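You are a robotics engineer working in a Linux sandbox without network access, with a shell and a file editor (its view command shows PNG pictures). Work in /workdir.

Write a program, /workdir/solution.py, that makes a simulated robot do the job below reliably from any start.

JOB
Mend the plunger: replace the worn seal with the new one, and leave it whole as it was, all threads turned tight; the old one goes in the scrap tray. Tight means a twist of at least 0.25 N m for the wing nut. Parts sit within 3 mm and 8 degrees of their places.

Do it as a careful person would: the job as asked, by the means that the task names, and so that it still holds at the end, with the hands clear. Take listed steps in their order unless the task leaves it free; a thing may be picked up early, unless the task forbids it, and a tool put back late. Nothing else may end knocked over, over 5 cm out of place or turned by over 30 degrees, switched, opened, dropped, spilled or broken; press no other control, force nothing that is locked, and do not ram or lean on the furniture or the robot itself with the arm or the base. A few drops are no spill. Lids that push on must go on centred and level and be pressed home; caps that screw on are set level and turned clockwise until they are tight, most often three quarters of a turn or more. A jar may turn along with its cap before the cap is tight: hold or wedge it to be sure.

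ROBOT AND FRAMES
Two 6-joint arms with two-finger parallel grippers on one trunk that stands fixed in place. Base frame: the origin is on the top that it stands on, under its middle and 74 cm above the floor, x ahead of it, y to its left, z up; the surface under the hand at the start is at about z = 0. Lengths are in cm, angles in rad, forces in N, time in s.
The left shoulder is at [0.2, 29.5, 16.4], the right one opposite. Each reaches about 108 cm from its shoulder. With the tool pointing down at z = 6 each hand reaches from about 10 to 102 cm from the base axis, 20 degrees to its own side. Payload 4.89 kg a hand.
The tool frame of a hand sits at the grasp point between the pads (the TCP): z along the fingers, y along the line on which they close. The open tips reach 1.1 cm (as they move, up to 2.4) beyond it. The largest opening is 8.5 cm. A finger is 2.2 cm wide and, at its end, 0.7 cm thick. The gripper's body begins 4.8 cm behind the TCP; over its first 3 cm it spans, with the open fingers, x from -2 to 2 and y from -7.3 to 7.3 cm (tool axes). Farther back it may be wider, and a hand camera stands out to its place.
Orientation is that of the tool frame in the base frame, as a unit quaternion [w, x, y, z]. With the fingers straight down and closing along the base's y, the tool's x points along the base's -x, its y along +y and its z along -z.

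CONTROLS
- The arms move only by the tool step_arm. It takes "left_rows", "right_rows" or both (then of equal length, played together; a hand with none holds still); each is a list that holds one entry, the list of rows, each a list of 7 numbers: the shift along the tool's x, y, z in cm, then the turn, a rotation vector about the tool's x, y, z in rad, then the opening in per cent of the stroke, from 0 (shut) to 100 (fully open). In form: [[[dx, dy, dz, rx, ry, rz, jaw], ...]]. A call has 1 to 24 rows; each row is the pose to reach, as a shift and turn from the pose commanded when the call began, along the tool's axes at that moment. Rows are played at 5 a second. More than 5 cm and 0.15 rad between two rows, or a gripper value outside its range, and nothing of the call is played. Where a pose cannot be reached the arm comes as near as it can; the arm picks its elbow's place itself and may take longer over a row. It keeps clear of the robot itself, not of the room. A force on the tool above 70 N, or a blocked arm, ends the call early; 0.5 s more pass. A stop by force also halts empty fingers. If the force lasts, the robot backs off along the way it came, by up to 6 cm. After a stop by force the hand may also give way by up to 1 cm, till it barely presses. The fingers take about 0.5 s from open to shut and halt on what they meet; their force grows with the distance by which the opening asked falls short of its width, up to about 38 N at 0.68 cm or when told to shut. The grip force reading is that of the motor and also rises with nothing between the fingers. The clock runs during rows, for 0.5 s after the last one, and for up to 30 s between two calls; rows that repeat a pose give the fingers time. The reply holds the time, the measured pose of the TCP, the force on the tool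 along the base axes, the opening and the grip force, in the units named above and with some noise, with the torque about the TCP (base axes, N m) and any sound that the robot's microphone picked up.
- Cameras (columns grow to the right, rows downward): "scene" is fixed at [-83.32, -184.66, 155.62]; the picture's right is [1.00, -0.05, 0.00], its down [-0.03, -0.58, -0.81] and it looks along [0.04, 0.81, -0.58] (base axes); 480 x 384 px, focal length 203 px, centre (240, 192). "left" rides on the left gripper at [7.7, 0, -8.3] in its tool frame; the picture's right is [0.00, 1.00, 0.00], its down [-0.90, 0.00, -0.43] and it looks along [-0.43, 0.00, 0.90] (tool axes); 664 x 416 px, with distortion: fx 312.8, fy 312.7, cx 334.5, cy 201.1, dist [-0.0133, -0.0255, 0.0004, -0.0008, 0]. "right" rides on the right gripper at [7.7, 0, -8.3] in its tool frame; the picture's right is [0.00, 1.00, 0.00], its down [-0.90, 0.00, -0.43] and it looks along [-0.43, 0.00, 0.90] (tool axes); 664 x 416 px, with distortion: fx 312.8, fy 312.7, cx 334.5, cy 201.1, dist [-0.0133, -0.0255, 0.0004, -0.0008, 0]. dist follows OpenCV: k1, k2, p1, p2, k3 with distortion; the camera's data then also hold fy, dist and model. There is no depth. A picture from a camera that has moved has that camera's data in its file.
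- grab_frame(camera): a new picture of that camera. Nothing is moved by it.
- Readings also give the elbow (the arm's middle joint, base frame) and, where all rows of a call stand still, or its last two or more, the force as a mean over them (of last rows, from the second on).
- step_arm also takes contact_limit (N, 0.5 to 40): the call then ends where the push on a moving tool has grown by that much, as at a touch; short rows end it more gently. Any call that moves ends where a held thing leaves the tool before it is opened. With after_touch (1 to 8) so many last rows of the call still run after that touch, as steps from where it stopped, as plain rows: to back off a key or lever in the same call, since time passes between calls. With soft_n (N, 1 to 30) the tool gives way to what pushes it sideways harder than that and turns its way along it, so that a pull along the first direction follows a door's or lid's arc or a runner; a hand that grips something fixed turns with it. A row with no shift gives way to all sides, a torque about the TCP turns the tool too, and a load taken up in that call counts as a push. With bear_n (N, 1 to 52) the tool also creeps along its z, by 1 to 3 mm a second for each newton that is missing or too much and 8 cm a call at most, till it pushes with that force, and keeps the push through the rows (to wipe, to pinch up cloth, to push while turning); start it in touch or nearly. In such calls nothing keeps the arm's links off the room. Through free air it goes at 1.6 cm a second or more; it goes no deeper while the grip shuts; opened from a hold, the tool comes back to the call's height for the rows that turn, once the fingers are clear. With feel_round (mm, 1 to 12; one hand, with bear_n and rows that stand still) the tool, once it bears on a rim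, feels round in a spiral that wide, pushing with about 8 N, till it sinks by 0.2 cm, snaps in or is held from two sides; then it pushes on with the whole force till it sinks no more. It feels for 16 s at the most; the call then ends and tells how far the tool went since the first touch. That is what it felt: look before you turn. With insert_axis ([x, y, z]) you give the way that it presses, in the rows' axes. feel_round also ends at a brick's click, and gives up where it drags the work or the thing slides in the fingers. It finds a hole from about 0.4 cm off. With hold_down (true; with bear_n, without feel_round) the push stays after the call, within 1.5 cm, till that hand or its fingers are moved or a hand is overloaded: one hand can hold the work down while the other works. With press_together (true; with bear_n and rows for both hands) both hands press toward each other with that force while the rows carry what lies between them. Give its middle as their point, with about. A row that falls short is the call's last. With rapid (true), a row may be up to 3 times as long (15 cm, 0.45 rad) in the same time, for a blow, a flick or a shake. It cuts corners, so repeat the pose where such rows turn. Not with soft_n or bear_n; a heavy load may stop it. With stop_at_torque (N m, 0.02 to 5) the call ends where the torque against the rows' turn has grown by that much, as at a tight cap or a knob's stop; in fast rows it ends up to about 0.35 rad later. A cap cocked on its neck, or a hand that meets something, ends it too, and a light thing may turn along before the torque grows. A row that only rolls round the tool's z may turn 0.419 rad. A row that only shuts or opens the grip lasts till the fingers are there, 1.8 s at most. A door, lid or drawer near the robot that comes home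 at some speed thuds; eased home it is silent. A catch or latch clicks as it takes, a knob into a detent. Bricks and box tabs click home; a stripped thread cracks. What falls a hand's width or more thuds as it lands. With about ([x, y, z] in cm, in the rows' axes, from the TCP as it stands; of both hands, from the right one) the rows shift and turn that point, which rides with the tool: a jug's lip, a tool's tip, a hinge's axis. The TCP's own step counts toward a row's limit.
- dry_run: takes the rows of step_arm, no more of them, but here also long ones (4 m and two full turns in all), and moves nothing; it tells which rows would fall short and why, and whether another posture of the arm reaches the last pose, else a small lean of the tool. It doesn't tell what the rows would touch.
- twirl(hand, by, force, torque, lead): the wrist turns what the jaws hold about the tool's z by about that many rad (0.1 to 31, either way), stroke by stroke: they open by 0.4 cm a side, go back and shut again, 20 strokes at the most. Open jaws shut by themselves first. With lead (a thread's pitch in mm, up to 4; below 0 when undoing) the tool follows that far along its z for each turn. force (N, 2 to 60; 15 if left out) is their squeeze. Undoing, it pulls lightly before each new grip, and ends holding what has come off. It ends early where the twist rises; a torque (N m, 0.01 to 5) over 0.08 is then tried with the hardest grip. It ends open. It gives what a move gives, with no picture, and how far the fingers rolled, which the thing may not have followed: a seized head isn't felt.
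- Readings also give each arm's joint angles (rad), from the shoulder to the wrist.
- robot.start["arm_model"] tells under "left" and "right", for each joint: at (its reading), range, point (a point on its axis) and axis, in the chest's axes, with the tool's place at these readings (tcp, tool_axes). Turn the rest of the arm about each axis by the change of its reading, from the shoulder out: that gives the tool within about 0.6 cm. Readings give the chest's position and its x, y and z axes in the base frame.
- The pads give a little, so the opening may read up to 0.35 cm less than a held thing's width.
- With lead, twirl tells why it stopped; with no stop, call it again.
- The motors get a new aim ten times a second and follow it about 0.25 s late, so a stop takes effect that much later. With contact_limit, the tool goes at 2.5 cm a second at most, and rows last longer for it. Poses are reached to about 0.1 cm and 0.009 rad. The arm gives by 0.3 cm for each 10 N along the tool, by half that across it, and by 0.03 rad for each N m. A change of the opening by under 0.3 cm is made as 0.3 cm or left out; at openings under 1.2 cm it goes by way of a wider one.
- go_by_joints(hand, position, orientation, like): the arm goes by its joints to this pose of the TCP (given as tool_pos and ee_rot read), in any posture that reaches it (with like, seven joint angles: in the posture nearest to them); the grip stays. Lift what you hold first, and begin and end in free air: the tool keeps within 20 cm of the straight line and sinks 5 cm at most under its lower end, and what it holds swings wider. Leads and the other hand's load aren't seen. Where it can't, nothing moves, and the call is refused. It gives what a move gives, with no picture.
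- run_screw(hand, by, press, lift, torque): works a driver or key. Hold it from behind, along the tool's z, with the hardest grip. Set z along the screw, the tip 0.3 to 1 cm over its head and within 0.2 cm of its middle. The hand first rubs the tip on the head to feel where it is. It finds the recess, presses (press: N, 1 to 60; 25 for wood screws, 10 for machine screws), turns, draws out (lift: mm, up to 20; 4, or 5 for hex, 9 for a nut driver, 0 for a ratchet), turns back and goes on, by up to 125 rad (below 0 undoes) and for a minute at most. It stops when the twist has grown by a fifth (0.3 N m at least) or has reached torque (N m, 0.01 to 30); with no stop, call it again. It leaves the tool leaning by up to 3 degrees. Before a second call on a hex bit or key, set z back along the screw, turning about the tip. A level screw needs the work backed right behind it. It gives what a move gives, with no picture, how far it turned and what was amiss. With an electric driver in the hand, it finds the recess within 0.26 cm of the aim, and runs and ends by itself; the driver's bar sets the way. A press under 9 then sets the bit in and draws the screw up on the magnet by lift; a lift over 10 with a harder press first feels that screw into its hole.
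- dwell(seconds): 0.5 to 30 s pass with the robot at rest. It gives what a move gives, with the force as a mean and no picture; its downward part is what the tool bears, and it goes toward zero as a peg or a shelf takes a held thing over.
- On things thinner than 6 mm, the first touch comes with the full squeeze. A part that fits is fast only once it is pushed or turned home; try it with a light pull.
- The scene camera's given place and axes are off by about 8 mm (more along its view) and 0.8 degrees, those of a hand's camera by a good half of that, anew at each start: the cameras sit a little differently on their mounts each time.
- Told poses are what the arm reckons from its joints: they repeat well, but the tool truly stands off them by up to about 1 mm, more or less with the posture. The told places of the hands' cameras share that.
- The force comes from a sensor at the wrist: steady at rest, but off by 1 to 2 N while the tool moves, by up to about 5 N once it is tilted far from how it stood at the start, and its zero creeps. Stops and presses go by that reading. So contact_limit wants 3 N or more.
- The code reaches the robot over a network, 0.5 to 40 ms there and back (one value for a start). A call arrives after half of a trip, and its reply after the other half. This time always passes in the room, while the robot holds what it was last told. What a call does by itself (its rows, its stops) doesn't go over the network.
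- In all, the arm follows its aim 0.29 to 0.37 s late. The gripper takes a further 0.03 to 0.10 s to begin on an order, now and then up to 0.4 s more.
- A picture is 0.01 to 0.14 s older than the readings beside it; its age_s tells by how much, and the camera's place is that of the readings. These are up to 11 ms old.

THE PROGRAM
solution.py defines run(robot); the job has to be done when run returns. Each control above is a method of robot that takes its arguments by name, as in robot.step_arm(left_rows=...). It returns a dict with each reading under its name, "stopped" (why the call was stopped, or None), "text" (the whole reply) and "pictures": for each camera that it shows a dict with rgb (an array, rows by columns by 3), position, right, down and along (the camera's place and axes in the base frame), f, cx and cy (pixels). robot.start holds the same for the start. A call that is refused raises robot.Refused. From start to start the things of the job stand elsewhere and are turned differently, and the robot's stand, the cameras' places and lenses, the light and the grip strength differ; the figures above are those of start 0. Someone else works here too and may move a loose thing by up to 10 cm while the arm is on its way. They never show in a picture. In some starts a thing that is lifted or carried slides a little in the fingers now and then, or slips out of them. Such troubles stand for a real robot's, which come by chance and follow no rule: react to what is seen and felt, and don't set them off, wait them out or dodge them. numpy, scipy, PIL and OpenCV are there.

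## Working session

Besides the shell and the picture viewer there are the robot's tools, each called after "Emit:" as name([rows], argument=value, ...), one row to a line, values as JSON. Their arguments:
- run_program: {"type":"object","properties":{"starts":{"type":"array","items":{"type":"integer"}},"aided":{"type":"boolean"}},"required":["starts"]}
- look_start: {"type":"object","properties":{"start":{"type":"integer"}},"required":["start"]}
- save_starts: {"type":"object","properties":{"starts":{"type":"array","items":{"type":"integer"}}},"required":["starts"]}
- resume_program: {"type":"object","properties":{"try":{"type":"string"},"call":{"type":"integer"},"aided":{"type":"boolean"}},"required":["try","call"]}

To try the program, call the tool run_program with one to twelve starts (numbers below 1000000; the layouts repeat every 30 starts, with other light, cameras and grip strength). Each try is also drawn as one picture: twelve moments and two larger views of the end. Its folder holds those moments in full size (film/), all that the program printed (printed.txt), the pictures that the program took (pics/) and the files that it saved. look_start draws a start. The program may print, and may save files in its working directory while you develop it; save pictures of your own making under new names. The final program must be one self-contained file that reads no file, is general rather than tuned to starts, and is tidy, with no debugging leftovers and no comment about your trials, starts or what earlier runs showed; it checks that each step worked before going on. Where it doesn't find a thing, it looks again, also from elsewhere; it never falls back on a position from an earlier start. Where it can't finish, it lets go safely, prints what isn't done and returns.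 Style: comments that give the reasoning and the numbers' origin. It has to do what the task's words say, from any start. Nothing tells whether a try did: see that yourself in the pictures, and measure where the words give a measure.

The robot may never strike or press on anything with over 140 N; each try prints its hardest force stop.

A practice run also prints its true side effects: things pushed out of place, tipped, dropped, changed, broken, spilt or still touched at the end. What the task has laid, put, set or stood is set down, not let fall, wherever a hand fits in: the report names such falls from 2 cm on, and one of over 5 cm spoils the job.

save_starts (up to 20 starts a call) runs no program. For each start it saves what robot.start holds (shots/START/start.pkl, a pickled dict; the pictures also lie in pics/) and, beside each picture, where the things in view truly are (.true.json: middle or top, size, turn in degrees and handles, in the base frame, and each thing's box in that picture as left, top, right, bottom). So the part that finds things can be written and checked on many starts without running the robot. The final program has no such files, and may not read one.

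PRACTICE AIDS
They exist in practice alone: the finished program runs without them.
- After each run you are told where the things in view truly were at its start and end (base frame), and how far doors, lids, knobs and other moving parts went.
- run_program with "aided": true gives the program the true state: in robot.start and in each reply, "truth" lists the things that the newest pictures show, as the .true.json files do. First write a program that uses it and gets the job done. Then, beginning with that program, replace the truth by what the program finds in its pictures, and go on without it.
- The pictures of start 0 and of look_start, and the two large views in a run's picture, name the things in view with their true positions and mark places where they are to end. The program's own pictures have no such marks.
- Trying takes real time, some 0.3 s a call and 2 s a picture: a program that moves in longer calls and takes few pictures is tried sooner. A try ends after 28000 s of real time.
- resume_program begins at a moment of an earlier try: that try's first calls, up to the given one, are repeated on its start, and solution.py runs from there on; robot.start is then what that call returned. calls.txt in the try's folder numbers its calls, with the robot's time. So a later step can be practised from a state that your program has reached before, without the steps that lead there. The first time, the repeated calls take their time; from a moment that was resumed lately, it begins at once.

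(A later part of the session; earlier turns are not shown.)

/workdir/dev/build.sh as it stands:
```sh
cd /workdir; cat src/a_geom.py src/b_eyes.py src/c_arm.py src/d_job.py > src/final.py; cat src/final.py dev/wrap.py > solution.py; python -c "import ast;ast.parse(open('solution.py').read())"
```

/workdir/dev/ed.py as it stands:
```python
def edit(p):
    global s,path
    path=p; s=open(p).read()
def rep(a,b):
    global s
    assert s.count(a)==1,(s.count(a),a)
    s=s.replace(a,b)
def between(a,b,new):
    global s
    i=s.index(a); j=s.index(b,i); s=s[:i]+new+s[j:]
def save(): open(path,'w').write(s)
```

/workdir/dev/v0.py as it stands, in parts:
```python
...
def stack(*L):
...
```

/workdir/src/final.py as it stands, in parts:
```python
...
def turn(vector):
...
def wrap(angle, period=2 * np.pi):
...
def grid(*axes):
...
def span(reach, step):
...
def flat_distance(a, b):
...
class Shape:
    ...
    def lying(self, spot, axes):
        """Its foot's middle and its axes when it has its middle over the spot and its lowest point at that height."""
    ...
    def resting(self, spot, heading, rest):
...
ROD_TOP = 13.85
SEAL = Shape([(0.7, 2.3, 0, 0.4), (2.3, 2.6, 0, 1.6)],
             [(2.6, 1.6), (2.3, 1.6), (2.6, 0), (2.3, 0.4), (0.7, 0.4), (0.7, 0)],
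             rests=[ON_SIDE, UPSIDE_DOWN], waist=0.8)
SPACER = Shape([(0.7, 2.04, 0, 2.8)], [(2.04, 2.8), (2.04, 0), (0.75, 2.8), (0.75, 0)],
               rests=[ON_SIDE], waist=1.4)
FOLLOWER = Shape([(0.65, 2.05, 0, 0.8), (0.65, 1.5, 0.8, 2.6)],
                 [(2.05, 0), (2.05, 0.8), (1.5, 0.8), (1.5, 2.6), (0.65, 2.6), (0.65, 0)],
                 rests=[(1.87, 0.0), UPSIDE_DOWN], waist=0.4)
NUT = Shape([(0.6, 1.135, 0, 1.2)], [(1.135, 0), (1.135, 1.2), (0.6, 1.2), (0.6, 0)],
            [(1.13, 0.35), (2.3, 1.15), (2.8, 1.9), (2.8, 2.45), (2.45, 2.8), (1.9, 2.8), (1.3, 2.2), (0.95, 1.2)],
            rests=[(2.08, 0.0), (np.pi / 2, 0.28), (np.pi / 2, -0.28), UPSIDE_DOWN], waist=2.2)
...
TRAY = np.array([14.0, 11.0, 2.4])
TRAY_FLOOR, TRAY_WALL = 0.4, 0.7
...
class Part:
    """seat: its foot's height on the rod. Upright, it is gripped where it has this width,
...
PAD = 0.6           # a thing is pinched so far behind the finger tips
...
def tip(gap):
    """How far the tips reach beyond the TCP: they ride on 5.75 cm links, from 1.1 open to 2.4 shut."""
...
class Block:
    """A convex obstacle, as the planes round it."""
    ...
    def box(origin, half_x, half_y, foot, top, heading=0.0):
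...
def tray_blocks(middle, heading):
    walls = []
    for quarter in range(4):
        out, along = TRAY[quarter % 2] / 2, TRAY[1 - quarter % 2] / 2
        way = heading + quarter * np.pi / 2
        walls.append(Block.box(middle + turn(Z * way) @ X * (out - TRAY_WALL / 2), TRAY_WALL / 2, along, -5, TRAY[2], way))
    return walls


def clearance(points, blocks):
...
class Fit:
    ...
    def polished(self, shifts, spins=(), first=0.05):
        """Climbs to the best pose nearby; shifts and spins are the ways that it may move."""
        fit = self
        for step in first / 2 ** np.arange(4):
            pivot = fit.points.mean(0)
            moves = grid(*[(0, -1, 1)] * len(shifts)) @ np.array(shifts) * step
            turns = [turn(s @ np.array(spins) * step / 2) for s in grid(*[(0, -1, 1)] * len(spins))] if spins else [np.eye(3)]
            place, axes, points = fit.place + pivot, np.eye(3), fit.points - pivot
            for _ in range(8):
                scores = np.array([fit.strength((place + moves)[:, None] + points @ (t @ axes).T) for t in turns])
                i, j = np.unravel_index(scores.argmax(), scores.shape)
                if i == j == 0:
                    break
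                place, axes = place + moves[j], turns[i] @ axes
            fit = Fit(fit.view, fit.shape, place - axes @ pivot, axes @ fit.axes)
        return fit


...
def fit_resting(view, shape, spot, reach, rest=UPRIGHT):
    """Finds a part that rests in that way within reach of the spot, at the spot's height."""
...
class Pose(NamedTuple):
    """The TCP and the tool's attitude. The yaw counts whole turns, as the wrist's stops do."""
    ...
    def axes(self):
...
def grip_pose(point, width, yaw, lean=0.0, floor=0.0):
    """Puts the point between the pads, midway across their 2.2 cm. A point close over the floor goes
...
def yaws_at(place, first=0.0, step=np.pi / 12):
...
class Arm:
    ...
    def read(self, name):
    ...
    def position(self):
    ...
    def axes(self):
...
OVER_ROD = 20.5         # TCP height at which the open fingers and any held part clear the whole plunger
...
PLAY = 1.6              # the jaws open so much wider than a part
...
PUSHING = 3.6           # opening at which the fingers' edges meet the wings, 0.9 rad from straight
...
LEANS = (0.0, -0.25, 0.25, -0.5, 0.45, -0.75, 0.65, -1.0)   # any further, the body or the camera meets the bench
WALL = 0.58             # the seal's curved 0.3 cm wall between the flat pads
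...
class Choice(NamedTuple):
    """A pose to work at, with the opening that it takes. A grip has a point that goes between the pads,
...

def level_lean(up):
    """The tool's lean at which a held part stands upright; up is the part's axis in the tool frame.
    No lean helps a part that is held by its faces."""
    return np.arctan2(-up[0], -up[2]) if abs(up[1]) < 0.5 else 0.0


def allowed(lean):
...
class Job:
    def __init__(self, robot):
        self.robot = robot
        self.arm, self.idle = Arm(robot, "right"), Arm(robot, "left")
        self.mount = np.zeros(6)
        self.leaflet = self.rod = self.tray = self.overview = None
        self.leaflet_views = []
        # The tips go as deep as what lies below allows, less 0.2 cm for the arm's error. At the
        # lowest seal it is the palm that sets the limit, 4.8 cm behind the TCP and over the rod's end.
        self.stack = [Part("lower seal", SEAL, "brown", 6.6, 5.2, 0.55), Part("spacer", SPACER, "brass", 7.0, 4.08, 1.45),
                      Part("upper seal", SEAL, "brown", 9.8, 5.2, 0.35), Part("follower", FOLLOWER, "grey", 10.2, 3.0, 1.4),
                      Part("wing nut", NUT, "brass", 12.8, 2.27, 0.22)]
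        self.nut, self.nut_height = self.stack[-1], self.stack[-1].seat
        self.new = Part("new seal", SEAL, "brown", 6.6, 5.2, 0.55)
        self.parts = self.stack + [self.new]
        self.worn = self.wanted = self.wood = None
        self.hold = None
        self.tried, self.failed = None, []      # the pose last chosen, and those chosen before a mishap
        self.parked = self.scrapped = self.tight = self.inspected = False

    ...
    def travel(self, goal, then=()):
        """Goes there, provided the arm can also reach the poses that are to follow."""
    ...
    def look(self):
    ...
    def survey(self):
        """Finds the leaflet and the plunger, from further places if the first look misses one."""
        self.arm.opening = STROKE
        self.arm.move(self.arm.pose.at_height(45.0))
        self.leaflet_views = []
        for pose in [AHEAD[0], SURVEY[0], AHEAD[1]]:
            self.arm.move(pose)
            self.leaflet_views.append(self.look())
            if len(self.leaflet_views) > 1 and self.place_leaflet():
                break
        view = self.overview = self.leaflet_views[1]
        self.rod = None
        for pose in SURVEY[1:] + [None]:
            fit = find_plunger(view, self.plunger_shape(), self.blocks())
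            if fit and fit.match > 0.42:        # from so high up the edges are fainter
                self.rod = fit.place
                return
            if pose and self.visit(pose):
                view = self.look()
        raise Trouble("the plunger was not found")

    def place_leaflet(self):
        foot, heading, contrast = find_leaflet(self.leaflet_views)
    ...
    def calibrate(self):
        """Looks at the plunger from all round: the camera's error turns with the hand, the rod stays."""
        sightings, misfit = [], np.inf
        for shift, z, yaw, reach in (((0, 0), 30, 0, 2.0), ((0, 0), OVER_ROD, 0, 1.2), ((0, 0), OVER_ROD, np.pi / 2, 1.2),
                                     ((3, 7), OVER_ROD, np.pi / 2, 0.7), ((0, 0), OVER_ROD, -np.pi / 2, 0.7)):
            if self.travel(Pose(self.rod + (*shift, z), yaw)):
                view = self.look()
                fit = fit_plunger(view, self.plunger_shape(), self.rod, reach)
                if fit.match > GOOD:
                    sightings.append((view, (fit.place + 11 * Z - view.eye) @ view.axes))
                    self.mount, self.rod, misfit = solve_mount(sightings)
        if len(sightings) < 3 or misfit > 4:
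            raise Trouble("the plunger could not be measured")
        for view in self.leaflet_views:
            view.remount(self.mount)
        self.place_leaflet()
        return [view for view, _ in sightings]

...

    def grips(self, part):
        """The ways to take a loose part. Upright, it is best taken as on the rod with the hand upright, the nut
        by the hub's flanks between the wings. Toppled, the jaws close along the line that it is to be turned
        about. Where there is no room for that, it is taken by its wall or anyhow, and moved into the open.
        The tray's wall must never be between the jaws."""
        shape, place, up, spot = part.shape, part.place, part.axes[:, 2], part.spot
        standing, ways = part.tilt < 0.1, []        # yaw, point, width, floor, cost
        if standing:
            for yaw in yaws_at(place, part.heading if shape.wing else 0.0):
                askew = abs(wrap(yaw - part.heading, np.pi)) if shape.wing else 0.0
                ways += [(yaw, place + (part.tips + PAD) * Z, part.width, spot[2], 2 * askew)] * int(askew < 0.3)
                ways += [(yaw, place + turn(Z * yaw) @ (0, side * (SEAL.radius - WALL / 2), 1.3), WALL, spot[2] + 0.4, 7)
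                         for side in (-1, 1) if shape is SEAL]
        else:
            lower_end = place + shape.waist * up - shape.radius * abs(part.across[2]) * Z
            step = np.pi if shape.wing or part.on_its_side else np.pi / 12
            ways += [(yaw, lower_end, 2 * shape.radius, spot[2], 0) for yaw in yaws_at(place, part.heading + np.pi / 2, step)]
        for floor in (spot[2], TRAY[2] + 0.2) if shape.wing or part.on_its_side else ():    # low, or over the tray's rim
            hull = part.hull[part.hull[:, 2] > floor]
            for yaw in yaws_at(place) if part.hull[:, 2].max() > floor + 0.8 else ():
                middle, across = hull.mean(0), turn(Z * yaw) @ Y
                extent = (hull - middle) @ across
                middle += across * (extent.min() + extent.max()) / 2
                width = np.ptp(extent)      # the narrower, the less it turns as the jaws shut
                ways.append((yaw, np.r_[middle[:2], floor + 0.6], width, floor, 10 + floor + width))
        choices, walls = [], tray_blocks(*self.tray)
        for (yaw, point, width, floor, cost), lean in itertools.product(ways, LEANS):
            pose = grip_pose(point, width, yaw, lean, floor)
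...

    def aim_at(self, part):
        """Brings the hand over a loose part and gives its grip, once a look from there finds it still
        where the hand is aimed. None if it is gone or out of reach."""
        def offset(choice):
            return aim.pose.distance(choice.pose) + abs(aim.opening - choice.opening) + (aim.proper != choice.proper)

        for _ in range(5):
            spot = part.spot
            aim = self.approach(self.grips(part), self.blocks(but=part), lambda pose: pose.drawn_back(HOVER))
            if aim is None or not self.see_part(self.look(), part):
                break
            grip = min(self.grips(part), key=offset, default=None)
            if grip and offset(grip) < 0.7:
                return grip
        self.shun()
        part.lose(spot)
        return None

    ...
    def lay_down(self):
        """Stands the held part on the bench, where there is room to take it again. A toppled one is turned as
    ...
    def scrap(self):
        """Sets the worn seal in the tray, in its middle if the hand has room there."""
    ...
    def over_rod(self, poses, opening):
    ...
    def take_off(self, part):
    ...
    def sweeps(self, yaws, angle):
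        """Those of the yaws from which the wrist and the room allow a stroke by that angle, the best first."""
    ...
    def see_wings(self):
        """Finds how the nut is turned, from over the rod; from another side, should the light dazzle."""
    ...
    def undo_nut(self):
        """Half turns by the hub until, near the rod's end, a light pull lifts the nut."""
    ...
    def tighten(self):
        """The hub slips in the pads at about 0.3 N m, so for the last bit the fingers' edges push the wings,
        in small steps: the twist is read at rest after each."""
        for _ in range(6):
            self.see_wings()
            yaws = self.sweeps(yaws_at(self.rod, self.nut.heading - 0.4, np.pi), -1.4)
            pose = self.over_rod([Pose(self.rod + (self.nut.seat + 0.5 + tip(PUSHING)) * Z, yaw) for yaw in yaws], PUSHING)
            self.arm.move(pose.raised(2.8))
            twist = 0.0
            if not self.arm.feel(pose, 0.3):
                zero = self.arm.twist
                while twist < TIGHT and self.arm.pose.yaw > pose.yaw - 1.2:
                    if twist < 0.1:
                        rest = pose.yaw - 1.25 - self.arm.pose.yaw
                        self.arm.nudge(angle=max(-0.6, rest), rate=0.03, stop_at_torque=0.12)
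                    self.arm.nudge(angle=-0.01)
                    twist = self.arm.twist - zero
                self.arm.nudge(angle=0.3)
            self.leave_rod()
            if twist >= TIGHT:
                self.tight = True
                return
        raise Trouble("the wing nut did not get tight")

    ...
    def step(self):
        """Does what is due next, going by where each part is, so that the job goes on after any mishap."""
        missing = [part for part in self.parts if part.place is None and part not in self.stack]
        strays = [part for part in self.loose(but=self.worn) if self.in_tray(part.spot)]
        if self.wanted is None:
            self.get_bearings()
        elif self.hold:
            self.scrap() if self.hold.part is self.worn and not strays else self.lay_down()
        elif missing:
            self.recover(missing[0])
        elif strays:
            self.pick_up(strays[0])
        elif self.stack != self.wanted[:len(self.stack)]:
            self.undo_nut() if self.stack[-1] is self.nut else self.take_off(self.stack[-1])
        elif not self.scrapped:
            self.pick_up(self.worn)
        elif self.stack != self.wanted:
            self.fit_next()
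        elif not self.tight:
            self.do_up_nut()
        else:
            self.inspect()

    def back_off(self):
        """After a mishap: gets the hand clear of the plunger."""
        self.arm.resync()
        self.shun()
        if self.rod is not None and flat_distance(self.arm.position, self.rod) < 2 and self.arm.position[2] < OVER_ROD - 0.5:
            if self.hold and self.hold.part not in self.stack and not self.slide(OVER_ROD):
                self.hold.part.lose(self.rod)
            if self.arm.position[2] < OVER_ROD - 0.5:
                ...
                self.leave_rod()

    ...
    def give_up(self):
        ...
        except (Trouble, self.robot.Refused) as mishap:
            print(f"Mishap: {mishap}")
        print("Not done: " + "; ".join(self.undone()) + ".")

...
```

```bash
cd /workdir; mkdir -p old/src_038; cp src/*.py old/src_038/
cat > /tmp/ed1.py <<'EOF'
exec(open('dev/ed.py').read())
edit('src/a_geom.py')
rep('''        walls.append(Block.box(middle + turn(Z * way) @ X * (out - TRAY_WALL / 2), TRAY_WALL / 2, along, -5, TRAY[2], way))
''','''        origin = middle + turn(Z * way) @ X * (out - TRAY_WALL / 2)
        walls.append(Block.box(origin, TRAY_WALL / 2, along, -5, TRAY[2], way))
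''')
save()

edit('src/b_eyes.py')
rep('''            turns = [turn(s @ np.array(spins) * step / 2) for s in grid(*[(0, -1, 1)] * len(spins))] if spins else [np.eye(3)]
''','''            swings = grid(*[(0, -1, 1)] * len(spins)) @ np.array(spins) if spins else [np.zeros(3)]
            turns = [turn(swing * step / 2) for swing in swings]
''')
save()

edit('src/d_job.py')
rep('''        self.stack = [Part("lower seal", SEAL, "brown", 6.6, 5.2, 0.55), Part("spacer", SPACER, "brass", 7.0, 4.08, 1.45),
                      Part("upper seal", SEAL, "brown", 9.8, 5.2, 0.35), Part("follower", FOLLOWER, "grey", 10.2, 3.0, 1.4),
                      Part("wing nut", NUT, "brass", 12.8, 2.27, 0.22)]
''','''        self.stack = [Part("lower seal", SEAL, "brown", 6.6, 5.2, 0.55),
                      Part("spacer", SPACER, "brass", 7.0, 4.08, 1.45),
                      Part("upper seal", SEAL, "brown", 9.8, 5.2, 0.35),
                      Part("follower", FOLLOWER, "grey", 10.2, 3.0, 1.4),
                      Part("wing nut", NUT, "brass", 12.8, 2.27, 0.22)]
''')
rep('''        """Looks at the plunger from all round: the camera's error turns with the hand, the rod stays."""
        sightings, misfit = [], np.inf
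        for shift, z, yaw, reach in (((0, 0), 30, 0, 2.0), ((0, 0), OVER_ROD, 0, 1.2), ((0, 0), OVER_ROD, np.pi / 2, 1.2),
                                     ((3, 7), OVER_ROD, np.pi / 2, 0.7), ((0, 0), OVER_ROD, -np.pi / 2, 0.7)):
            if self.travel(Pose(self.rod + (*shift, z), yaw)):
''','''        """Looks at the plunger from all round: the camera's error turns with the hand, the rod stays.
        Each sighting narrows the reach within which the next is sought."""
        sightings, misfit = [], np.inf
        for offset, yaw, reach in (((0, 0, 30), 0, 2.0), ((0, 0, OVER_ROD), 0, 1.2), ((0, 0, OVER_ROD), np.pi / 2, 1.2),
                                   ((3, 7, OVER_ROD), np.pi / 2, 0.7), ((0, 0, OVER_ROD), -np.pi / 2, 0.7)):
            if self.travel(Pose(self.rod + offset, yaw)):
''')
between('    def grips(self, part):', '    def aim_at(self, part):', '''    def grips(self, part):
        """The ways to take a loose part, each at every lean that keeps the tray's wall from between the jaws."""
        standing = part.tilt < 0.1
        pinches = [*(upright_pinches if standing else toppled_pinches)(part), *rough_pinches(part)]
        choices, walls = [], tray_blocks(*self.tray)
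        for (yaw, point, width, floor, cost), lean in itertools.product(pinches, LEANS):
            pose = grip_pose(point, width, yaw, lean, floor)
            between_tips = grid((-1.1, 0, 1.1), span(width / 2, 0.5), [tip(width)])
            if clearance(pose.p + between_tips @ pose.axes.T, walls) < 0:
                continue
            proper = standing and lean == 0 and width == part.width and cost < 1
            level = level_lean(part.axes[:, 2] @ pose.axes)
            if standing:
                cost += 3 * (not proper) + 6 * abs(lean)
            else:       # let go within 0.35 rad of upright, every part falls on its foot
                cost += abs(lean) + 6 * (max(0, abs(level - allowed(level)) - 0.35) if cost == 0 else 0)
            choices.append(Choice(pose, width + PLAY, cost, point, proper))
        return choices

''')
rep('''def level_lean(up):''','''class Pinch(NamedTuple):
    """Where the jaws may shut on a loose part, and the height that the tips must keep over. The costs only set
    the order: about 0 for a grip that leads on, 7 and more for one that just gets the part into the open."""
    yaw: float
    point: np.ndarray
    width: float
    floor: float
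    cost: float


def upright_pinches(part):
    """As on the rod, the nut by the hub's flanks between the wings. In a tight spot a seal is taken by its wall."""
    place, floor, wings = part.place, part.spot[2], part.shape.wing
    for yaw in yaws_at(place, part.heading if wings else 0.0):
        askew = abs(wrap(yaw - part.heading, np.pi)) if wings else 0.0
        if askew < 0.3:
            yield Pinch(yaw, place + (part.tips + PAD) * Z, part.width, floor, 2 * askew)
        for side in (-1, 1) if part.shape is SEAL else ():
            yield Pinch(yaw, place + turn(Z * yaw) @ (0, side * (SEAL.radius - WALL / 2), 1.3), WALL, floor + 0.4, 7)


def toppled_pinches(part):
    """The jaws close along the line that the part is to be turned about, on its widest place."""
    shape = part.shape
    lower_end = part.place + shape.waist * part.axes[:, 2] - shape.radius * abs(part.across[2]) * Z
    step = np.pi if shape.wing or part.on_its_side else np.pi / 12
    for yaw in yaws_at(part.place, part.heading + np.pi / 2, step):
        yield Pinch(yaw, lower_end, 2 * shape.radius, part.spot[2], 0)


def rough_pinches(part):
    """Across whatever stands out, low down or over the tray's rim. The narrower, the less it turns in the jaws."""
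    for floor in (part.spot[2], TRAY[2] + 0.2) if part.shape.wing or part.on_its_side else ():
        hull = part.hull[part.hull[:, 2] > floor]
        for yaw in yaws_at(part.place) if part.hull[:, 2].max() > floor + 0.8 else ():
            middle, across = hull.mean(0), turn(Z * yaw) @ Y
            extent = (hull - middle) @ across
            middle += across * (extent.min() + extent.max()) / 2
            yield Pinch(yaw, np.r_[middle[:2], floor + 0.6], np.ptp(extent), floor, 10 + floor + np.ptp(extent))


def level_lean(up):''')
rep('''        view = self.look()
        fit = max((fit_resting(view, part.shape, self.rod + z * Z, 0.0) for z in np.arange(part.seat, ROD_TOP + 0.3, 0.25)),
                  key=lambda fit: fit.match)
''','''        view, heights = self.look(), np.arange(part.seat, ROD_TOP + 0.3, 0.25)
        fit = max((fit_resting(view, part.shape, self.rod + z * Z, 0.0) for z in heights), key=lambda fit: fit.match)
''')
rep('''        for _ in range(6):
            self.see_wings()
            yaws = self.sweeps(yaws_at(self.rod, self.nut.heading - 0.4, np.pi), -1.4)
            pose = self.over_rod([Pose(self.rod + (self.nut.seat + 0.5 + tip(PUSHING)) * Z, yaw) for yaw in yaws], PUSHING)
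''','''        beside_hub = self.rod + (self.nut.seat + 0.5 + tip(PUSHING)) * Z
        for _ in range(6):
            self.see_wings()
            yaws = self.sweeps(yaws_at(self.rod, self.nut.heading - 0.4, np.pi), -1.4)
            pose = self.over_rod([Pose(beside_hub, yaw) for yaw in yaws], PUSHING)
''')
rep('''        if self.rod is not None and flat_distance(self.arm.position, self.rod) < 2 and self.arm.position[2] < OVER_ROD - 0.5:
''','''        at_rod = self.rod is not None and flat_distance(self.arm.position, self.rod) < 2
        if at_rod and self.arm.position[2] < OVER_ROD - 0.5:
''')
rep('''        elif self.hold:
            self.scrap() if self.hold.part is self.worn and not strays else self.lay_down()
''','''        elif self.hold and self.hold.part is self.worn and not strays:
            self.scrap()
        elif self.hold:
            self.lay_down()
''')
rep('''        elif self.stack != self.wanted[:len(self.stack)]:
            self.undo_nut() if self.stack[-1] is self.nut else self.take_off(self.stack[-1])
''','''        elif self.stack != self.wanted[:len(self.stack)]:
            if self.stack[-1] is self.nut:
                self.undo_nut()
            else:
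                self.take_off(self.stack[-1])
''')
rep('''print(f"Mishap: {mishap}")''','''print(f"Mishap: {mishap}.")''')
save()
EOF
python /tmp/ed1.py && sh dev/build.sh && awk 'length>120 {print FILENAME":"FNR": "length}' src/final.py
cat > dev/t40.py <<'EOF'
import importlib.util, numpy as np, types
def load(p,n):
    s=importlib.util.spec_from_file_location(n,p); m=importlib.util.module_from_spec(s); s.loader.exec_module(m); return m
A=load('old/src_038/final.py','A'); B=load('src/final.py','B')
rng=np.random.default_rng(0); n=0
for k in range(60):
    out=[]
    spot=np.r_[rng.uniform(25,45),rng.uniform(-20,10),0]; h=rng.uniform(-3,3); tr=spot+np.r_[rng.uniform(-12,12,2),0]; ri=rng.integers(9); lean=rng.normal(size=3)*0.2*(k%3==0)
    for M in (A,B):
        sh,w,t=[(M.SEAL,5.2,.55),(M.SPACER,4.08,1.45),(M.FOLLOWER,3.,1.4),(M.NUT,2.27,.22)][k%4]
        p=M.Part('x',sh,'b',1,w,t); pl,ax=sh.resting(spot,h,sh.rests[ri%len(sh.rests)]); p.place,p.axes=sh.lying(spot,M.turn(lean)@ax)
        j=types.SimpleNamespace(tray=(tr,0.3))
        out.append(np.array([[*c.pose.p,c.pose.yaw,c.pose.lean,c.opening,c.cost,*c.point,c.proper] for c in M.Job.grips(j,p)]))
    assert out[0].shape==out[1].shape and np.allclose(out[0],out[1]),k
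    n+=len(out[0])
print('same',n)
EOF
python dev/t40.py
```

```text
same 11106
```

```bash
cd /workdir; cp src/final.py solution.py; grep -nE "truth|open\(|pickle|import " solution.py
```

```text
8:import functools
9:import itertools
10:from typing import NamedTuple
12:import cv2
13:import numpy as np
14:from scipy.optimize import least_squares
15:from scipy.spatial.transform import Rotation
```

Emit:
run_program(starts=[120,122,124,125,127,129,130,132,134,139,142,148], aided=false)

```text
start 120: the program ran to its end; ended at 705 s after 331 calls; force stops 0; side effects: none; picture: runs/039_start120/film.png
truly, at the start (base frame, cm): new seal middle [26.3, -22.6, 0.8], turned -109.0 degrees; brass spacer middle [30.0, -12.0, 8.4], turned -90.0 degrees; seal middle [30.0, -12.0, 10.6], turned -90.0 degrees; follower middle [30.0, -12.0, 11.5], turned -90.0 degrees; wing nut middle [30.0, -12.0, 14.2], turned -90.0 degrees; worn seal middle [30.0, -12.0, 7.4], turned -90.0 degrees; scrap tray top [21.5, 6.0, 0.4], turned -77.0 degrees; leaflet middle [53.4, -24.2, 13.3], turned -78.0 degrees
truly, at the end (base frame, cm): new seal middle [30.1, -11.9, 7.4], turned -109.0 degrees; brass spacer middle [30.0, -12.0, 8.4], turned -90.0 degrees; seal middle [30.0, -11.9, 10.6], turned -92.0 degrees; follower middle [29.9, -12.0, 11.5], turned -91.0 degrees; wing nut middle [30.0, -12.0, 14.2], turned 7.0 degrees; worn seal middle [21.5, 6.0, 1.2], turned -107.0 degrees; scrap tray top [21.5, 6.0, 0.4], turned -77.0 degrees; scrap tray middle [21.5, 6.0, 1.2], turned -77.0 degrees; leaflet middle [53.4, -24.2, 13.3], turned -78.0 degrees
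Done: the new seal is in, the wing nut tight and the worn seal in the scrap tray.

start 122: the program ran to its end; ended at 758 s after 359 calls; force stops 0; side effects: none; picture: runs/039_start122/film.png
truly, at the start (base frame, cm): new seal middle [16.7, -8.0, 0.8], turned -62.0 degrees; brass spacer middle [30.0, -12.0, 8.4], turned -90.0 degrees; seal middle [30.0, -12.0, 10.6], turned -90.0 degrees; follower middle [30.0, -12.0, 11.5], turned -90.0 degrees; wing nut middle [30.0, -12.0, 14.2], turned -90.0 degrees; worn seal middle [30.0, -12.0, 7.4], turned -90.0 degrees; scrap tray top [30.8, 24.2, 0.4], turned -115.0 degrees; leaflet middle [53.6, -14.3, 13.3], turned -109.0 degrees; scrap tray middle [30.8, 24.2, 1.2], turned -115.0 degrees
truly, at the end (base frame, cm): new seal middle [30.0, -12.0, 7.4], turned 162.0 degrees; brass spacer middle [30.0, -12.0, 8.4], turned -106.0 degrees; seal middle [29.9, -12.0, 10.6], turned -92.0 degrees; follower middle [29.9, -12.0, 11.5], turned -90.0 degrees; wing nut middle [30.0, -12.0, 14.2], turned 74.0 degrees; worn seal middle [30.8, 24.2, 1.2], turned -115.0 degrees; scrap tray top [30.8, 24.2, 0.4], turned -115.0 degrees; scrap tray middle [30.8, 24.2, 1.2], turned -115.0 degrees
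Mishap: the spacer could not be gripped.
Done: the new seal is in, the wing nut tight and the worn seal in the scrap tray.

start 124: the program ran to its end; ended at 780 s after 339 calls; force stops 0; side effects: none; picture: runs/039_start124/film.png
truly, at the start (base frame, cm): new seal middle [20.7, -27.0, 0.8], turned -176.0 degrees; seal middle [15.0, -2.0, 10.6], turned -90.0 degrees; follower middle [15.0, -2.0, 11.5], turned -90.0 degrees; wing nut middle [15.0, -2.0, 14.2], turned -90.0 degrees; worn seal middle [15.0, -2.0, 7.4], turned -90.0 degrees; scrap tray top [5.8, 19.1, 0.4], turned -60.0 degrees; leaflet middle [41.9, -6.5, 13.3], turned -83.0 degrees
truly, at the end (base frame, cm): new seal middle [14.9, -2.0, 7.4], turned -160.0 degrees; brass spacer middle [15.1, -2.0, 8.4], turned -96.0 degrees; seal middle [15.1, -2.0, 10.6], turned -91.0 degrees; follower middle [14.9, -2.0, 11.5], turned -89.0 degrees; wing nut middle [15.0, -2.0, 14.2], turned 125.0 degrees; worn seal middle [6.3, 19.4, 1.2], turned -88.0 degrees; scrap tray top [5.8, 19.1, 0.4], turned -60.0 degrees; scrap tray middle [5.8, 19.1, 1.2], turned -60.0 degrees; leaflet middle [41.9, -6.5, 13.3], turned -83.0 degrees
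Done: the new seal is in, the wing nut tight and the worn seal in the scrap tray.

start 125: the program ran to its end; ended at 727 s after 334 calls; force stops 0; side effects: none; picture: runs/039_start125/film.png
truly, at the start (base frame, cm): new seal middle [24.5, 5.2, 0.8], turned 153.0 degrees; brass spacer middle [30.0, -7.0, 8.4], turned -90.0 degrees; seal middle [30.0, -7.0, 10.6], turned -90.0 degrees; follower middle [30.0, -7.0, 11.5], turned -90.0 degrees; wing nut middle [30.0, -7.0, 14.2], turned -90.0 degrees; worn seal middle [30.0, -7.0, 7.4], turned -90.0 degrees; scrap tray top [29.4, 29.9, 0.4], turned -92.0 degrees; leaflet middle [48.4, -6.7, 13.3], turned -99.0 degrees
truly, at the end (base frame, cm): new seal middle [30.0, -7.0, 7.4], turned 153.0 degrees; brass spacer middle [29.9, -7.0, 8.4], turned -89.0 degrees; seal middle [30.0, -7.0, 10.6], turned -76.0 degrees; follower middle [30.0, -7.0, 11.5], turned -105.0 degrees; wing nut middle [30.0, -7.0, 14.2], turned 87.0 degrees; worn seal middle [29.2, 29.7, 1.2], turned -107.0 degrees; scrap tray top [29.4, 29.9, 0.4], turned -92.0 degrees; scrap tray middle [29.4, 29.9, 1.2], turned -92.0 degrees; leaflet middle [48.4, -6.7, 13.3], turned -99.0 degrees
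Done: the new seal is in, the wing nut tight and the worn seal in the scrap tray.

start 127: the program ran to its end; ended at 714 s after 323 calls; force stops 0; side effects: none; picture: runs/039_start127/film.png
truly, at the start (base frame, cm): new seal middle [9.5, -16.3, 0.8], turned -69.0 degrees; brass spacer middle [25.0, -7.0, 8.4], turned -90.0 degrees; seal middle [25.0, -7.0, 10.6], turned -90.0 degrees; follower middle [25.0, -7.0, 11.5], turned -90.0 degrees; wing nut middle [25.0, -7.0, 14.2], turned -90.0 degrees; worn seal middle [25.0, -7.0, 7.4], turned -90.0 degrees; scrap tray top [30.5, 18.9, 0.4], turned -110.0 degrees; leaflet middle [46.1, -28.5, 13.3], turned -88.0 degrees; scrap tray middle [30.5, 18.9, 1.2], turned -110.0 degrees
truly, at the end (base frame, cm): new seal middle [25.0, -6.9, 7.4], turned -69.0 degrees; brass spacer middle [25.0, -6.9, 8.4], turned -91.0 degrees; seal middle [25.0, -6.9, 10.6], turned -105.0 degrees; follower middle [24.9, -6.9, 11.5], turned -89.0 degrees; wing nut middle [25.0, -7.0, 14.2], turned 118.0 degrees; worn seal middle [30.5, 18.9, 1.2], turned -111.0 degrees; scrap tray top [30.5, 18.9, 0.4], turned -110.0 degrees; scrap tray middle [30.5, 18.9, 1.2], turned -110.0 degrees
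Done: the new seal is in, the wing nut tight and the worn seal in the scrap tray.

start 129: the program ran to its end; ended at 771 s after 342 calls; force stops 0; side effects: none; picture: runs/039_start129/film.png
truly, at the start (base frame, cm): new seal middle [34.3, -9.8, 0.8], turned 88.0 degrees; brass spacer middle [25.0, -12.0, 8.4], turned -90.0 degrees; seal middle [25.0, -12.0, 10.6], turned -90.0 degrees; follower middle [25.0, -12.0, 11.5], turned -90.0 degrees; wing nut middle [25.0, -12.0, 14.2], turned -90.0 degrees; worn seal middle [25.0, -12.0, 7.4], turned -90.0 degrees; scrap tray top [24.1, 16.8, 0.4], turned -88.0 degrees; leaflet middle [51.8, -12.9, 13.3], turned -95.0 degrees
truly, at the end (base frame, cm): new seal middle [25.1, -12.0, 7.4], turned 132.0 degrees; brass spacer middle [24.9, -12.0, 8.4], turned -79.0 degrees; seal middle [25.0, -11.9, 10.6], turned -105.0 degrees; follower middle [24.9, -12.0, 11.5], turned -90.0 degrees; wing nut middle [25.0, -12.0, 14.2], turned 88.0 degrees; worn seal middle [24.0, 16.8, 1.2], turned -103.0 degrees; scrap tray top [24.1, 16.8, 0.4], turned -88.0 degrees; scrap tray middle [24.1, 16.8, 1.2], turned -88.0 degrees; leaflet middle [51.8, -12.9, 13.3], turned -95.0 degrees
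Mishap: the wing nut slipped out.
Done: the new seal is in, the wing nut tight and the worn seal in the scrap tray.

start 130: the program ran to its end; ended at 773 s after 359 calls; force stops 0; side effects: none; picture: runs/039_start130/film.png
truly, at the start (base frame, cm): worn seal middle [30.0, 3.0, 7.4], turned -90.0 degrees; scrap tray top [38.5, 35.4, 0.4], turned -90.0 degrees; leaflet middle [52.3, -12.5, 13.3], turned -70.0 degrees; scrap tray middle [38.5, 35.4, 1.2], turned -90.0 degrees
truly, at the end (base frame, cm): new seal middle [30.1, 3.0, 7.4], turned 110.0 degrees; brass spacer middle [30.0, 2.9, 8.4], turned -90.0 degrees; seal middle [30.1, 3.0, 10.6], turned -120.0 degrees; follower middle [30.0, 2.9, 11.5], turned -90.0 degrees; wing nut middle [30.0, 3.0, 14.2], turned 85.0 degrees; worn seal middle [38.5, 35.3, 1.2], turned -105.0 degrees; scrap tray top [38.5, 35.4, 0.4], turned -90.0 degrees; scrap tray middle [38.5, 35.4, 1.2], turned -90.0 degrees
Mishap: the upper seal could not be gripped.
Done: the new seal is in, the wing nut tight and the worn seal in the scrap tray.

start 132: the program ran to its end; ended at 725 s after 359 calls; force stops 0; side effects: none; picture: runs/039_start132/film.png
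truly, at the start (base frame, cm): new seal middle [25.3, -27.9, 0.8], turned -49.0 degrees; brass spacer middle [30.0, -7.0, 8.4], turned -90.0 degrees; seal middle [30.0, -7.0, 10.6], turned -90.0 degrees; follower middle [30.0, -7.0, 11.5], turned -90.0 degrees; wing nut middle [30.0, -7.0, 14.2], turned -90.0 degrees; worn seal middle [30.0, -7.0, 7.4], turned -90.0 degrees; scrap tray top [34.8, 14.3, 0.4], turned -125.0 degrees; leaflet middle [54.3, -23.2, 13.3], turned -84.0 degrees; scrap tray middle [34.8, 14.3, 1.2], turned -125.0 degrees
truly, at the end (base frame, cm): new seal middle [30.1, -6.9, 7.4], turned -35.0 degrees; brass spacer middle [30.1, -7.0, 8.4], turned -87.0 degrees; seal middle [30.0, -7.0, 10.6], turned -75.0 degrees; follower middle [30.0, -7.0, 11.5], turned -106.0 degrees; wing nut middle [30.0, -7.0, 14.2], turned 72.0 degrees; worn seal middle [34.7, 14.3, 1.2], turned -139.0 degrees; scrap tray top [34.8, 14.3, 0.4], turned -125.0 degrees; scrap tray middle [34.8, 14.3, 1.2], turned -125.0 degrees; leaflet middle [54.3, -23.2, 13.3], turned -84.0 degrees
Done: the new seal is in, the wing nut tight and the worn seal in the scrap tray.

start 134: the program ran to its end; ended at 776 s after 400 calls; force stops 0; side effects: none; picture: runs/039_start134/film.png
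truly, at the start (base frame, cm): new seal middle [15.6, -28.2, 0.8], turned 161.0 degrees; seal middle [30.0, -12.0, 10.6], turned -90.0 degrees; follower middle [30.0, -12.0, 11.5], turned -90.0 degrees; wing nut middle [30.0, -12.0, 14.2], turned -90.0 degrees; worn seal middle [30.0, -12.0, 7.4], turned -90.0 degrees; scrap tray top [43.7, 18.4, 0.4], turned -111.0 degrees; leaflet middle [57.7, -22.0, 13.3], turned -98.0 degrees; scrap tray middle [43.7, 18.4, 1.2], turned -111.0 degrees
truly, at the end (base frame, cm): new seal middle [30.0, -12.0, 7.4], turned -123.0 degrees; brass spacer middle [30.0, -12.0, 8.4], turned -92.0 degrees; seal middle [29.9, -11.9, 10.6], turned -92.0 degrees; follower middle [29.9, -12.0, 11.5], turned -91.0 degrees; wing nut middle [30.0, -12.0, 14.2], turned 73.0 degrees; worn seal middle [43.5, 18.7, 1.2], turned -143.0 degrees; scrap tray top [43.7, 18.4, 0.4], turned -111.0 degrees; scrap tray middle [43.7, 18.4, 1.2], turned -111.0 degrees; leaflet middle [57.7, -22.0, 13.3], turned -98.0 degrees
Mishap: the upper seal could not be gripped.
Done: the new seal is in, the wing nut tight and the worn seal in the scrap tray.

start 139: the program ran to its end; ended at 761 s after 346 calls; force stops 0; side effects: none; picture: runs/039_start139/film.png
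truly, at the start (base frame, cm): scrap tray top [6.0, 22.1, 0.4], turned -68.0 degrees; leaflet middle [39.0, -1.4, 13.3], turned -100.0 degrees
truly, at the end (base frame, cm): new seal middle [14.9, 3.0, 7.4], turned -36.0 degrees; brass spacer middle [15.0, 3.0, 8.4], turned 76.0 degrees; seal middle [15.0, 3.1, 10.6], turned -86.0 degrees; follower middle [15.0, 3.0, 11.5], turned -89.0 degrees; wing nut middle [15.0, 3.0, 14.2], turned 103.0 degrees; worn seal middle [5.9, 22.0, 1.2], turned -96.0 degrees; scrap tray top [6.0, 22.1, 0.4], turned -68.0 degrees; scrap tray middle [6.0, 22.1, 1.2], turned -68.0 degrees; leaflet middle [39.0, -1.4, 13.3], turned -100.0 degrees
Done: the new seal is in, the wing nut tight and the worn seal in the scrap tray.

start 142: the program ran to its end; ended at 717 s after 327 calls; force stops 0; side effects: none; picture: runs/039_start142/film.png
truly, at the start (base frame, cm): new seal middle [33.6, -15.6, 0.8], turned -164.0 degrees; brass spacer middle [25.0, 3.0, 8.4], turned -90.0 degrees; seal middle [25.0, 3.0, 10.6], turned -90.0 degrees; worn seal middle [25.0, 3.0, 7.4], turned -90.0 degrees; leaflet middle [52.3, -7.5, 13.3], turned -95.0 degrees
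truly, at the end (base frame, cm): new seal middle [25.0, 3.1, 7.4], turned -133.0 degrees; brass spacer middle [24.9, 3.1, 8.4], turned -74.0 degrees; seal middle [24.9, 3.0, 10.6], turned -98.0 degrees; follower middle [25.0, 3.0, 11.5], turned -105.0 degrees; wing nut middle [25.0, 3.0, 14.2], turned 86.0 degrees; worn seal middle [15.1, 21.9, 1.2], turned -134.0 degrees; scrap tray top [15.1, 22.0, 0.4], turned -105.0 degrees; scrap tray middle [15.1, 22.0, 1.2], turned -105.0 degrees
Done: the new seal is in, the wing nut tight and the worn seal in the scrap tray.

start 148: the program ran to its end; ended at 782 s after 360 calls; force stops 0; side effects: none; picture: runs/039_start148/film.png
truly, at the start (base frame, cm): leaflet middle [44.1, -22.1, 13.3], turned -72.0 degrees
truly, at the end (base frame, cm): new seal middle [20.0, -2.0, 7.4], turned -30.0 degrees; brass spacer middle [20.0, -1.9, 8.4], turned -89.0 degrees; seal middle [20.0, -1.9, 10.6], turned -104.0 degrees; follower middle [20.0, -1.9, 11.5], turned -88.0 degrees; wing nut middle [20.0, -2.0, 14.2], turned 101.0 degrees; worn seal middle [21.1, 31.9, 1.2], turned -113.0 degrees; scrap tray top [21.2, 31.9, 0.4], turned -98.0 degrees; scrap tray middle [21.2, 31.9, 1.2], turned -98.0 degrees
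Done: the new seal is in, the wing nut tight and the worn seal in the scrap tray.
```

View /workdir/runs/039_start130/film.png

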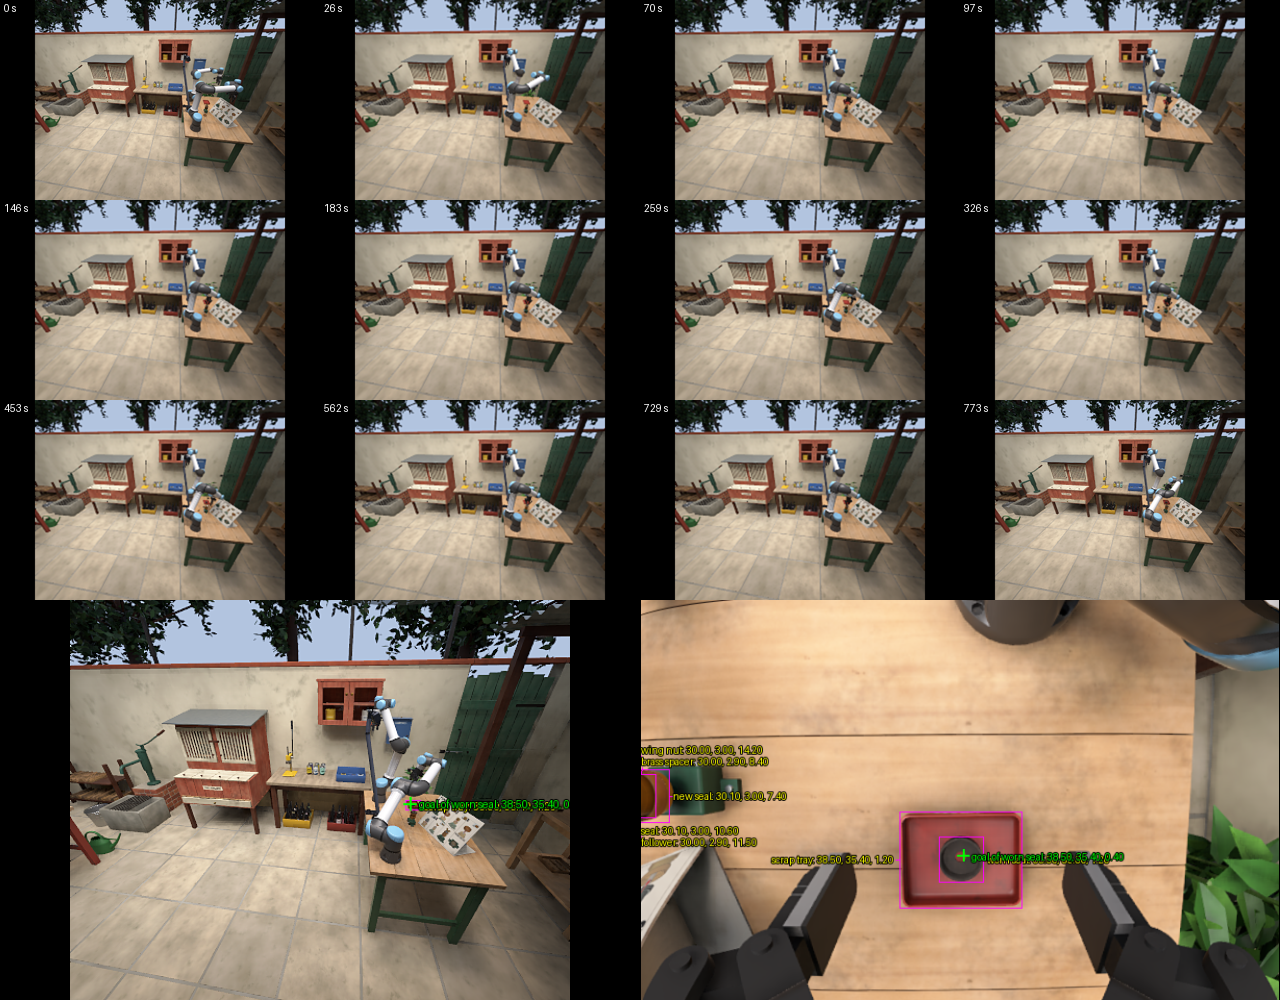

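```bash
cd /workdir; ls runs/039_start130 runs/039_start130/pics | head -80; head -c 1500 runs/039_start130/calls.txt
```

```text
runs/039_start130:
calls.txt
film
film.png
pics
printed.txt
solution.py

runs/039_start130/pics:
000_left.json
000_left.png
000_right.json
000_right.png
000_scene.json
000_scene.png
013_right.json
013_right.png
016_right.json
016_right.png
019_right.json
019_right.png
023_right.json
023_right.png
027_right.json
027_right.png
030_right.json
030_right.png
035_right.json
035_right.png
038_right.json
038_right.png
189_right.json
189_right.png
201_right.json
201_right.png
219_right.json
219_right.png
238_right.json
238_right.png
247_right.json
247_right.png
250_right.json
250_right.png
267_right.json
267_right.png
285_right.json
285_right.png
304_right.json
304_right.png
322_right.json
322_right.png
378_right.json
378_right.png
403_right.json
403_right.png
409_right.json
409_right.png
1 1.7 s step_arm
2 5.9 s step_arm
3 8.4 s step_arm
4 10.8 s step_arm
5 13.1 s step_arm
6 15.6 s step_arm
7 18.0 s step_arm
8 19.9 s step_arm
9 23.1 s step_arm
10 23.1 s grab_frame
11 25.6 s step_arm
12 25.7 s grab_frame
13 27.7 s dry_run
14 29.8 s step_arm
15 29.8 s grab_frame
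16 30.6 s dry_run
17 32.5 s step_arm
18 32.5 s grab_frame
19 32.9 s dry_run
20 37.8 s step_arm
21 37.8 s grab_frame
22 38.2 s dry_run
23 39.8 s step_arm
24 39.9 s grab_frame
25 40.1 s dry_run
26 45.0 s step_arm
27 49.9 s step_arm
28 49.9 s grab_frame
29 57.3 s dry_run
30 57.3 s grab_frame
31 57.5 s dry_run
32 58.7 s step_arm
33 61.0 s step_arm
34 63.4 s step_arm
35 64.9 s step_arm
36 68.3 s step_arm
37 70.2 s step_arm
38 73.1 s step_arm
39 74.5 s step_arm
40 78.0 s step_arm
41 79.4 s step_arm
42 82.3 s step_arm
43 83.8 s step_arm
44 87.2 s step_arm
45 89.1 s step_arm
46 92.0 s step_arm
47 93.4 s step_arm
48 96.9 s step_arm
49 98.7 s step_arm
50 101.6 s step_arm
51 103.2 s step_arm
52 106.7 s step_arm
53 108.6 s step_arm
54 111.4 s step_arm
55 112.9 s step_arm
56 116.4 s step_arm
57 118.2 s step_arm
58 121.1 s step_arm
59 122.8 s step_arm
60 126.2 s step_arm
61 128.1 s step_arm
62 130.9 s step_arm
63 132.4 s step_arm
64 135.8 s step_arm
65 137.7 s step_arm
66 140.6 s step_arm
67 142.2 s step_arm
68 145.7 s step_arm
69 147.2 s step_arm
70 148.6 s step_arm
71 150.1 s step_arm
72 152.9 s step_arm
73 154.4 s step_arm
74 157.8 s step_arm
75 159.3 s step_arm
76 160.8 s step_arm
77 162.6 s step_arm
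78 165.5 s s
```

```bash
cd /workdir; for s in 122 130 134; do echo $s; ls runs/039_start$s/pics | grep right.png | tr '\n' ' '; echo; done; sed -n 185,260p runs/039_start130/calls.txt | tr '\n' ';'
```

```text
122
000_right.png 013_right.png 016_right.png 020_right.png 023_right.png 027_right.png 030_right.png 035_right.png 038_right.png 188_right.png 206_right.png 228_right.png 245_right.png 254_right.png 257_right.png 275_right.png 295_right.png 314_right.png 332_right.png 388_right.png 404_right.png 407_right.png 
130
000_right.png 013_right.png 016_right.png 019_right.png 023_right.png 027_right.png 030_right.png 035_right.png 038_right.png 189_right.png 201_right.png 219_right.png 238_right.png 247_right.png 250_right.png 267_right.png 285_right.png 304_right.png 322_right.png 378_right.png 403_right.png 409_right.png 
134
000_right.png 013_right.png 016_right.png 019_right.png 023_right.png 027_right.png 030_right.png 035_right.png 038_right.png 189_right.png 248_right.png 264_right.png 284_right.png 304_right.png 312_right.png 316_right.png 334_right.png 353_right.png 371_right.png 427_right.png 446_right.png 449_right.png 
185 408.2 s step_arm;186 409.9 s step_arm;187 410.2 s dry_run;188 412.1 s step_arm;189 414.7 s step_arm;190 416.0 s step_arm;191 418.5 s step_arm;192 422.3 s step_arm;193 426.4 s step_arm;194 430.1 s step_arm;195 431.3 s step_arm;196 434.0 s step_arm;197 438.2 s dry_run;198 442.5 s step_arm;199 442.5 s grab_frame;200 444.9 s step_arm;201 448.6 s step_arm;202 449.8 s step_arm;203 451.1 s step_arm;204 453.3 s step_arm;205 457.6 s dry_run;206 459.2 s step_arm;207 459.3 s grab_frame;208 467.9 s dry_run;209 471.1 s step_arm;210 471.1 s grab_frame;211 473.6 s step_arm;212 477.2 s step_arm;213 479.1 s step_arm;214 480.8 s step_arm;215 481.3 s dry_run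;216 483.7 s step_arm;217 488.2 s step_arm;218 490.4 s step_arm;219 493.7 s step_arm;220 496.0 s step_arm;221 497.3 s step_arm;222 499.5 s step_arm;223 503.7 s dry_run;224 506.0 s step_arm;225 506.0 s grab_frame;226 508.3 s step_arm;227 512.0 s step_arm;228 513.2 s step_arm;229 514.9 s step_arm;230 515.2 s dry_run;231 517.0 s step_arm;232 519.7 s step_arm;233 521.0 s step_arm;234 523.4 s step_arm;235 527.1 s step_arm;236 529.5 s step_arm;237 533.1 s step_arm;238 534.4 s step_arm;239 536.9 s step_arm;240 538.3 s dry_run;241 540.6 s step_arm;242 540.6 s grab_frame;243 542.8 s step_arm;244 546.5 s step_arm;245 547.7 s step_arm;246 549.4 s step_arm;247 549.7 s dry_run;248 551.5 s step_arm;249 554.2 s step_arm;250 555.5 s step_arm;251 557.9 s step_arm;252 561.6 s step_arm;253 563.6 s step_arm;254 567.4 s step_arm;255 568.7 s step_arm;256 570.8 s step_arm;257 572.4 s dry_run;258 574.4 s step_arm;259 575.9 s step_arm;260 575.9 s grab_frame;
```

```bash
cd /workdir; python - <<'EOF'
import cv2,numpy as np
rows=[]
for s,ps in ((122,(245,254,257)),(130,(238,247,250)),(134,(304,312,316))):
    r=[]
    for p in ps:
        im=cv2.imread(f'runs/039_start{s}/pics/{p:03d}_right.png'); im=cv2.resize(im,None,fx=.7,fy=.7); cv2.putText(im,f'{s}:{p}',(5,20),0,.6,(0,0,255),2); r.append(im)
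    rows.append(np.hstack(r))
cv2.imwrite('m.png',np.vstack(rows))
EOF
```

```text
(no output)
```

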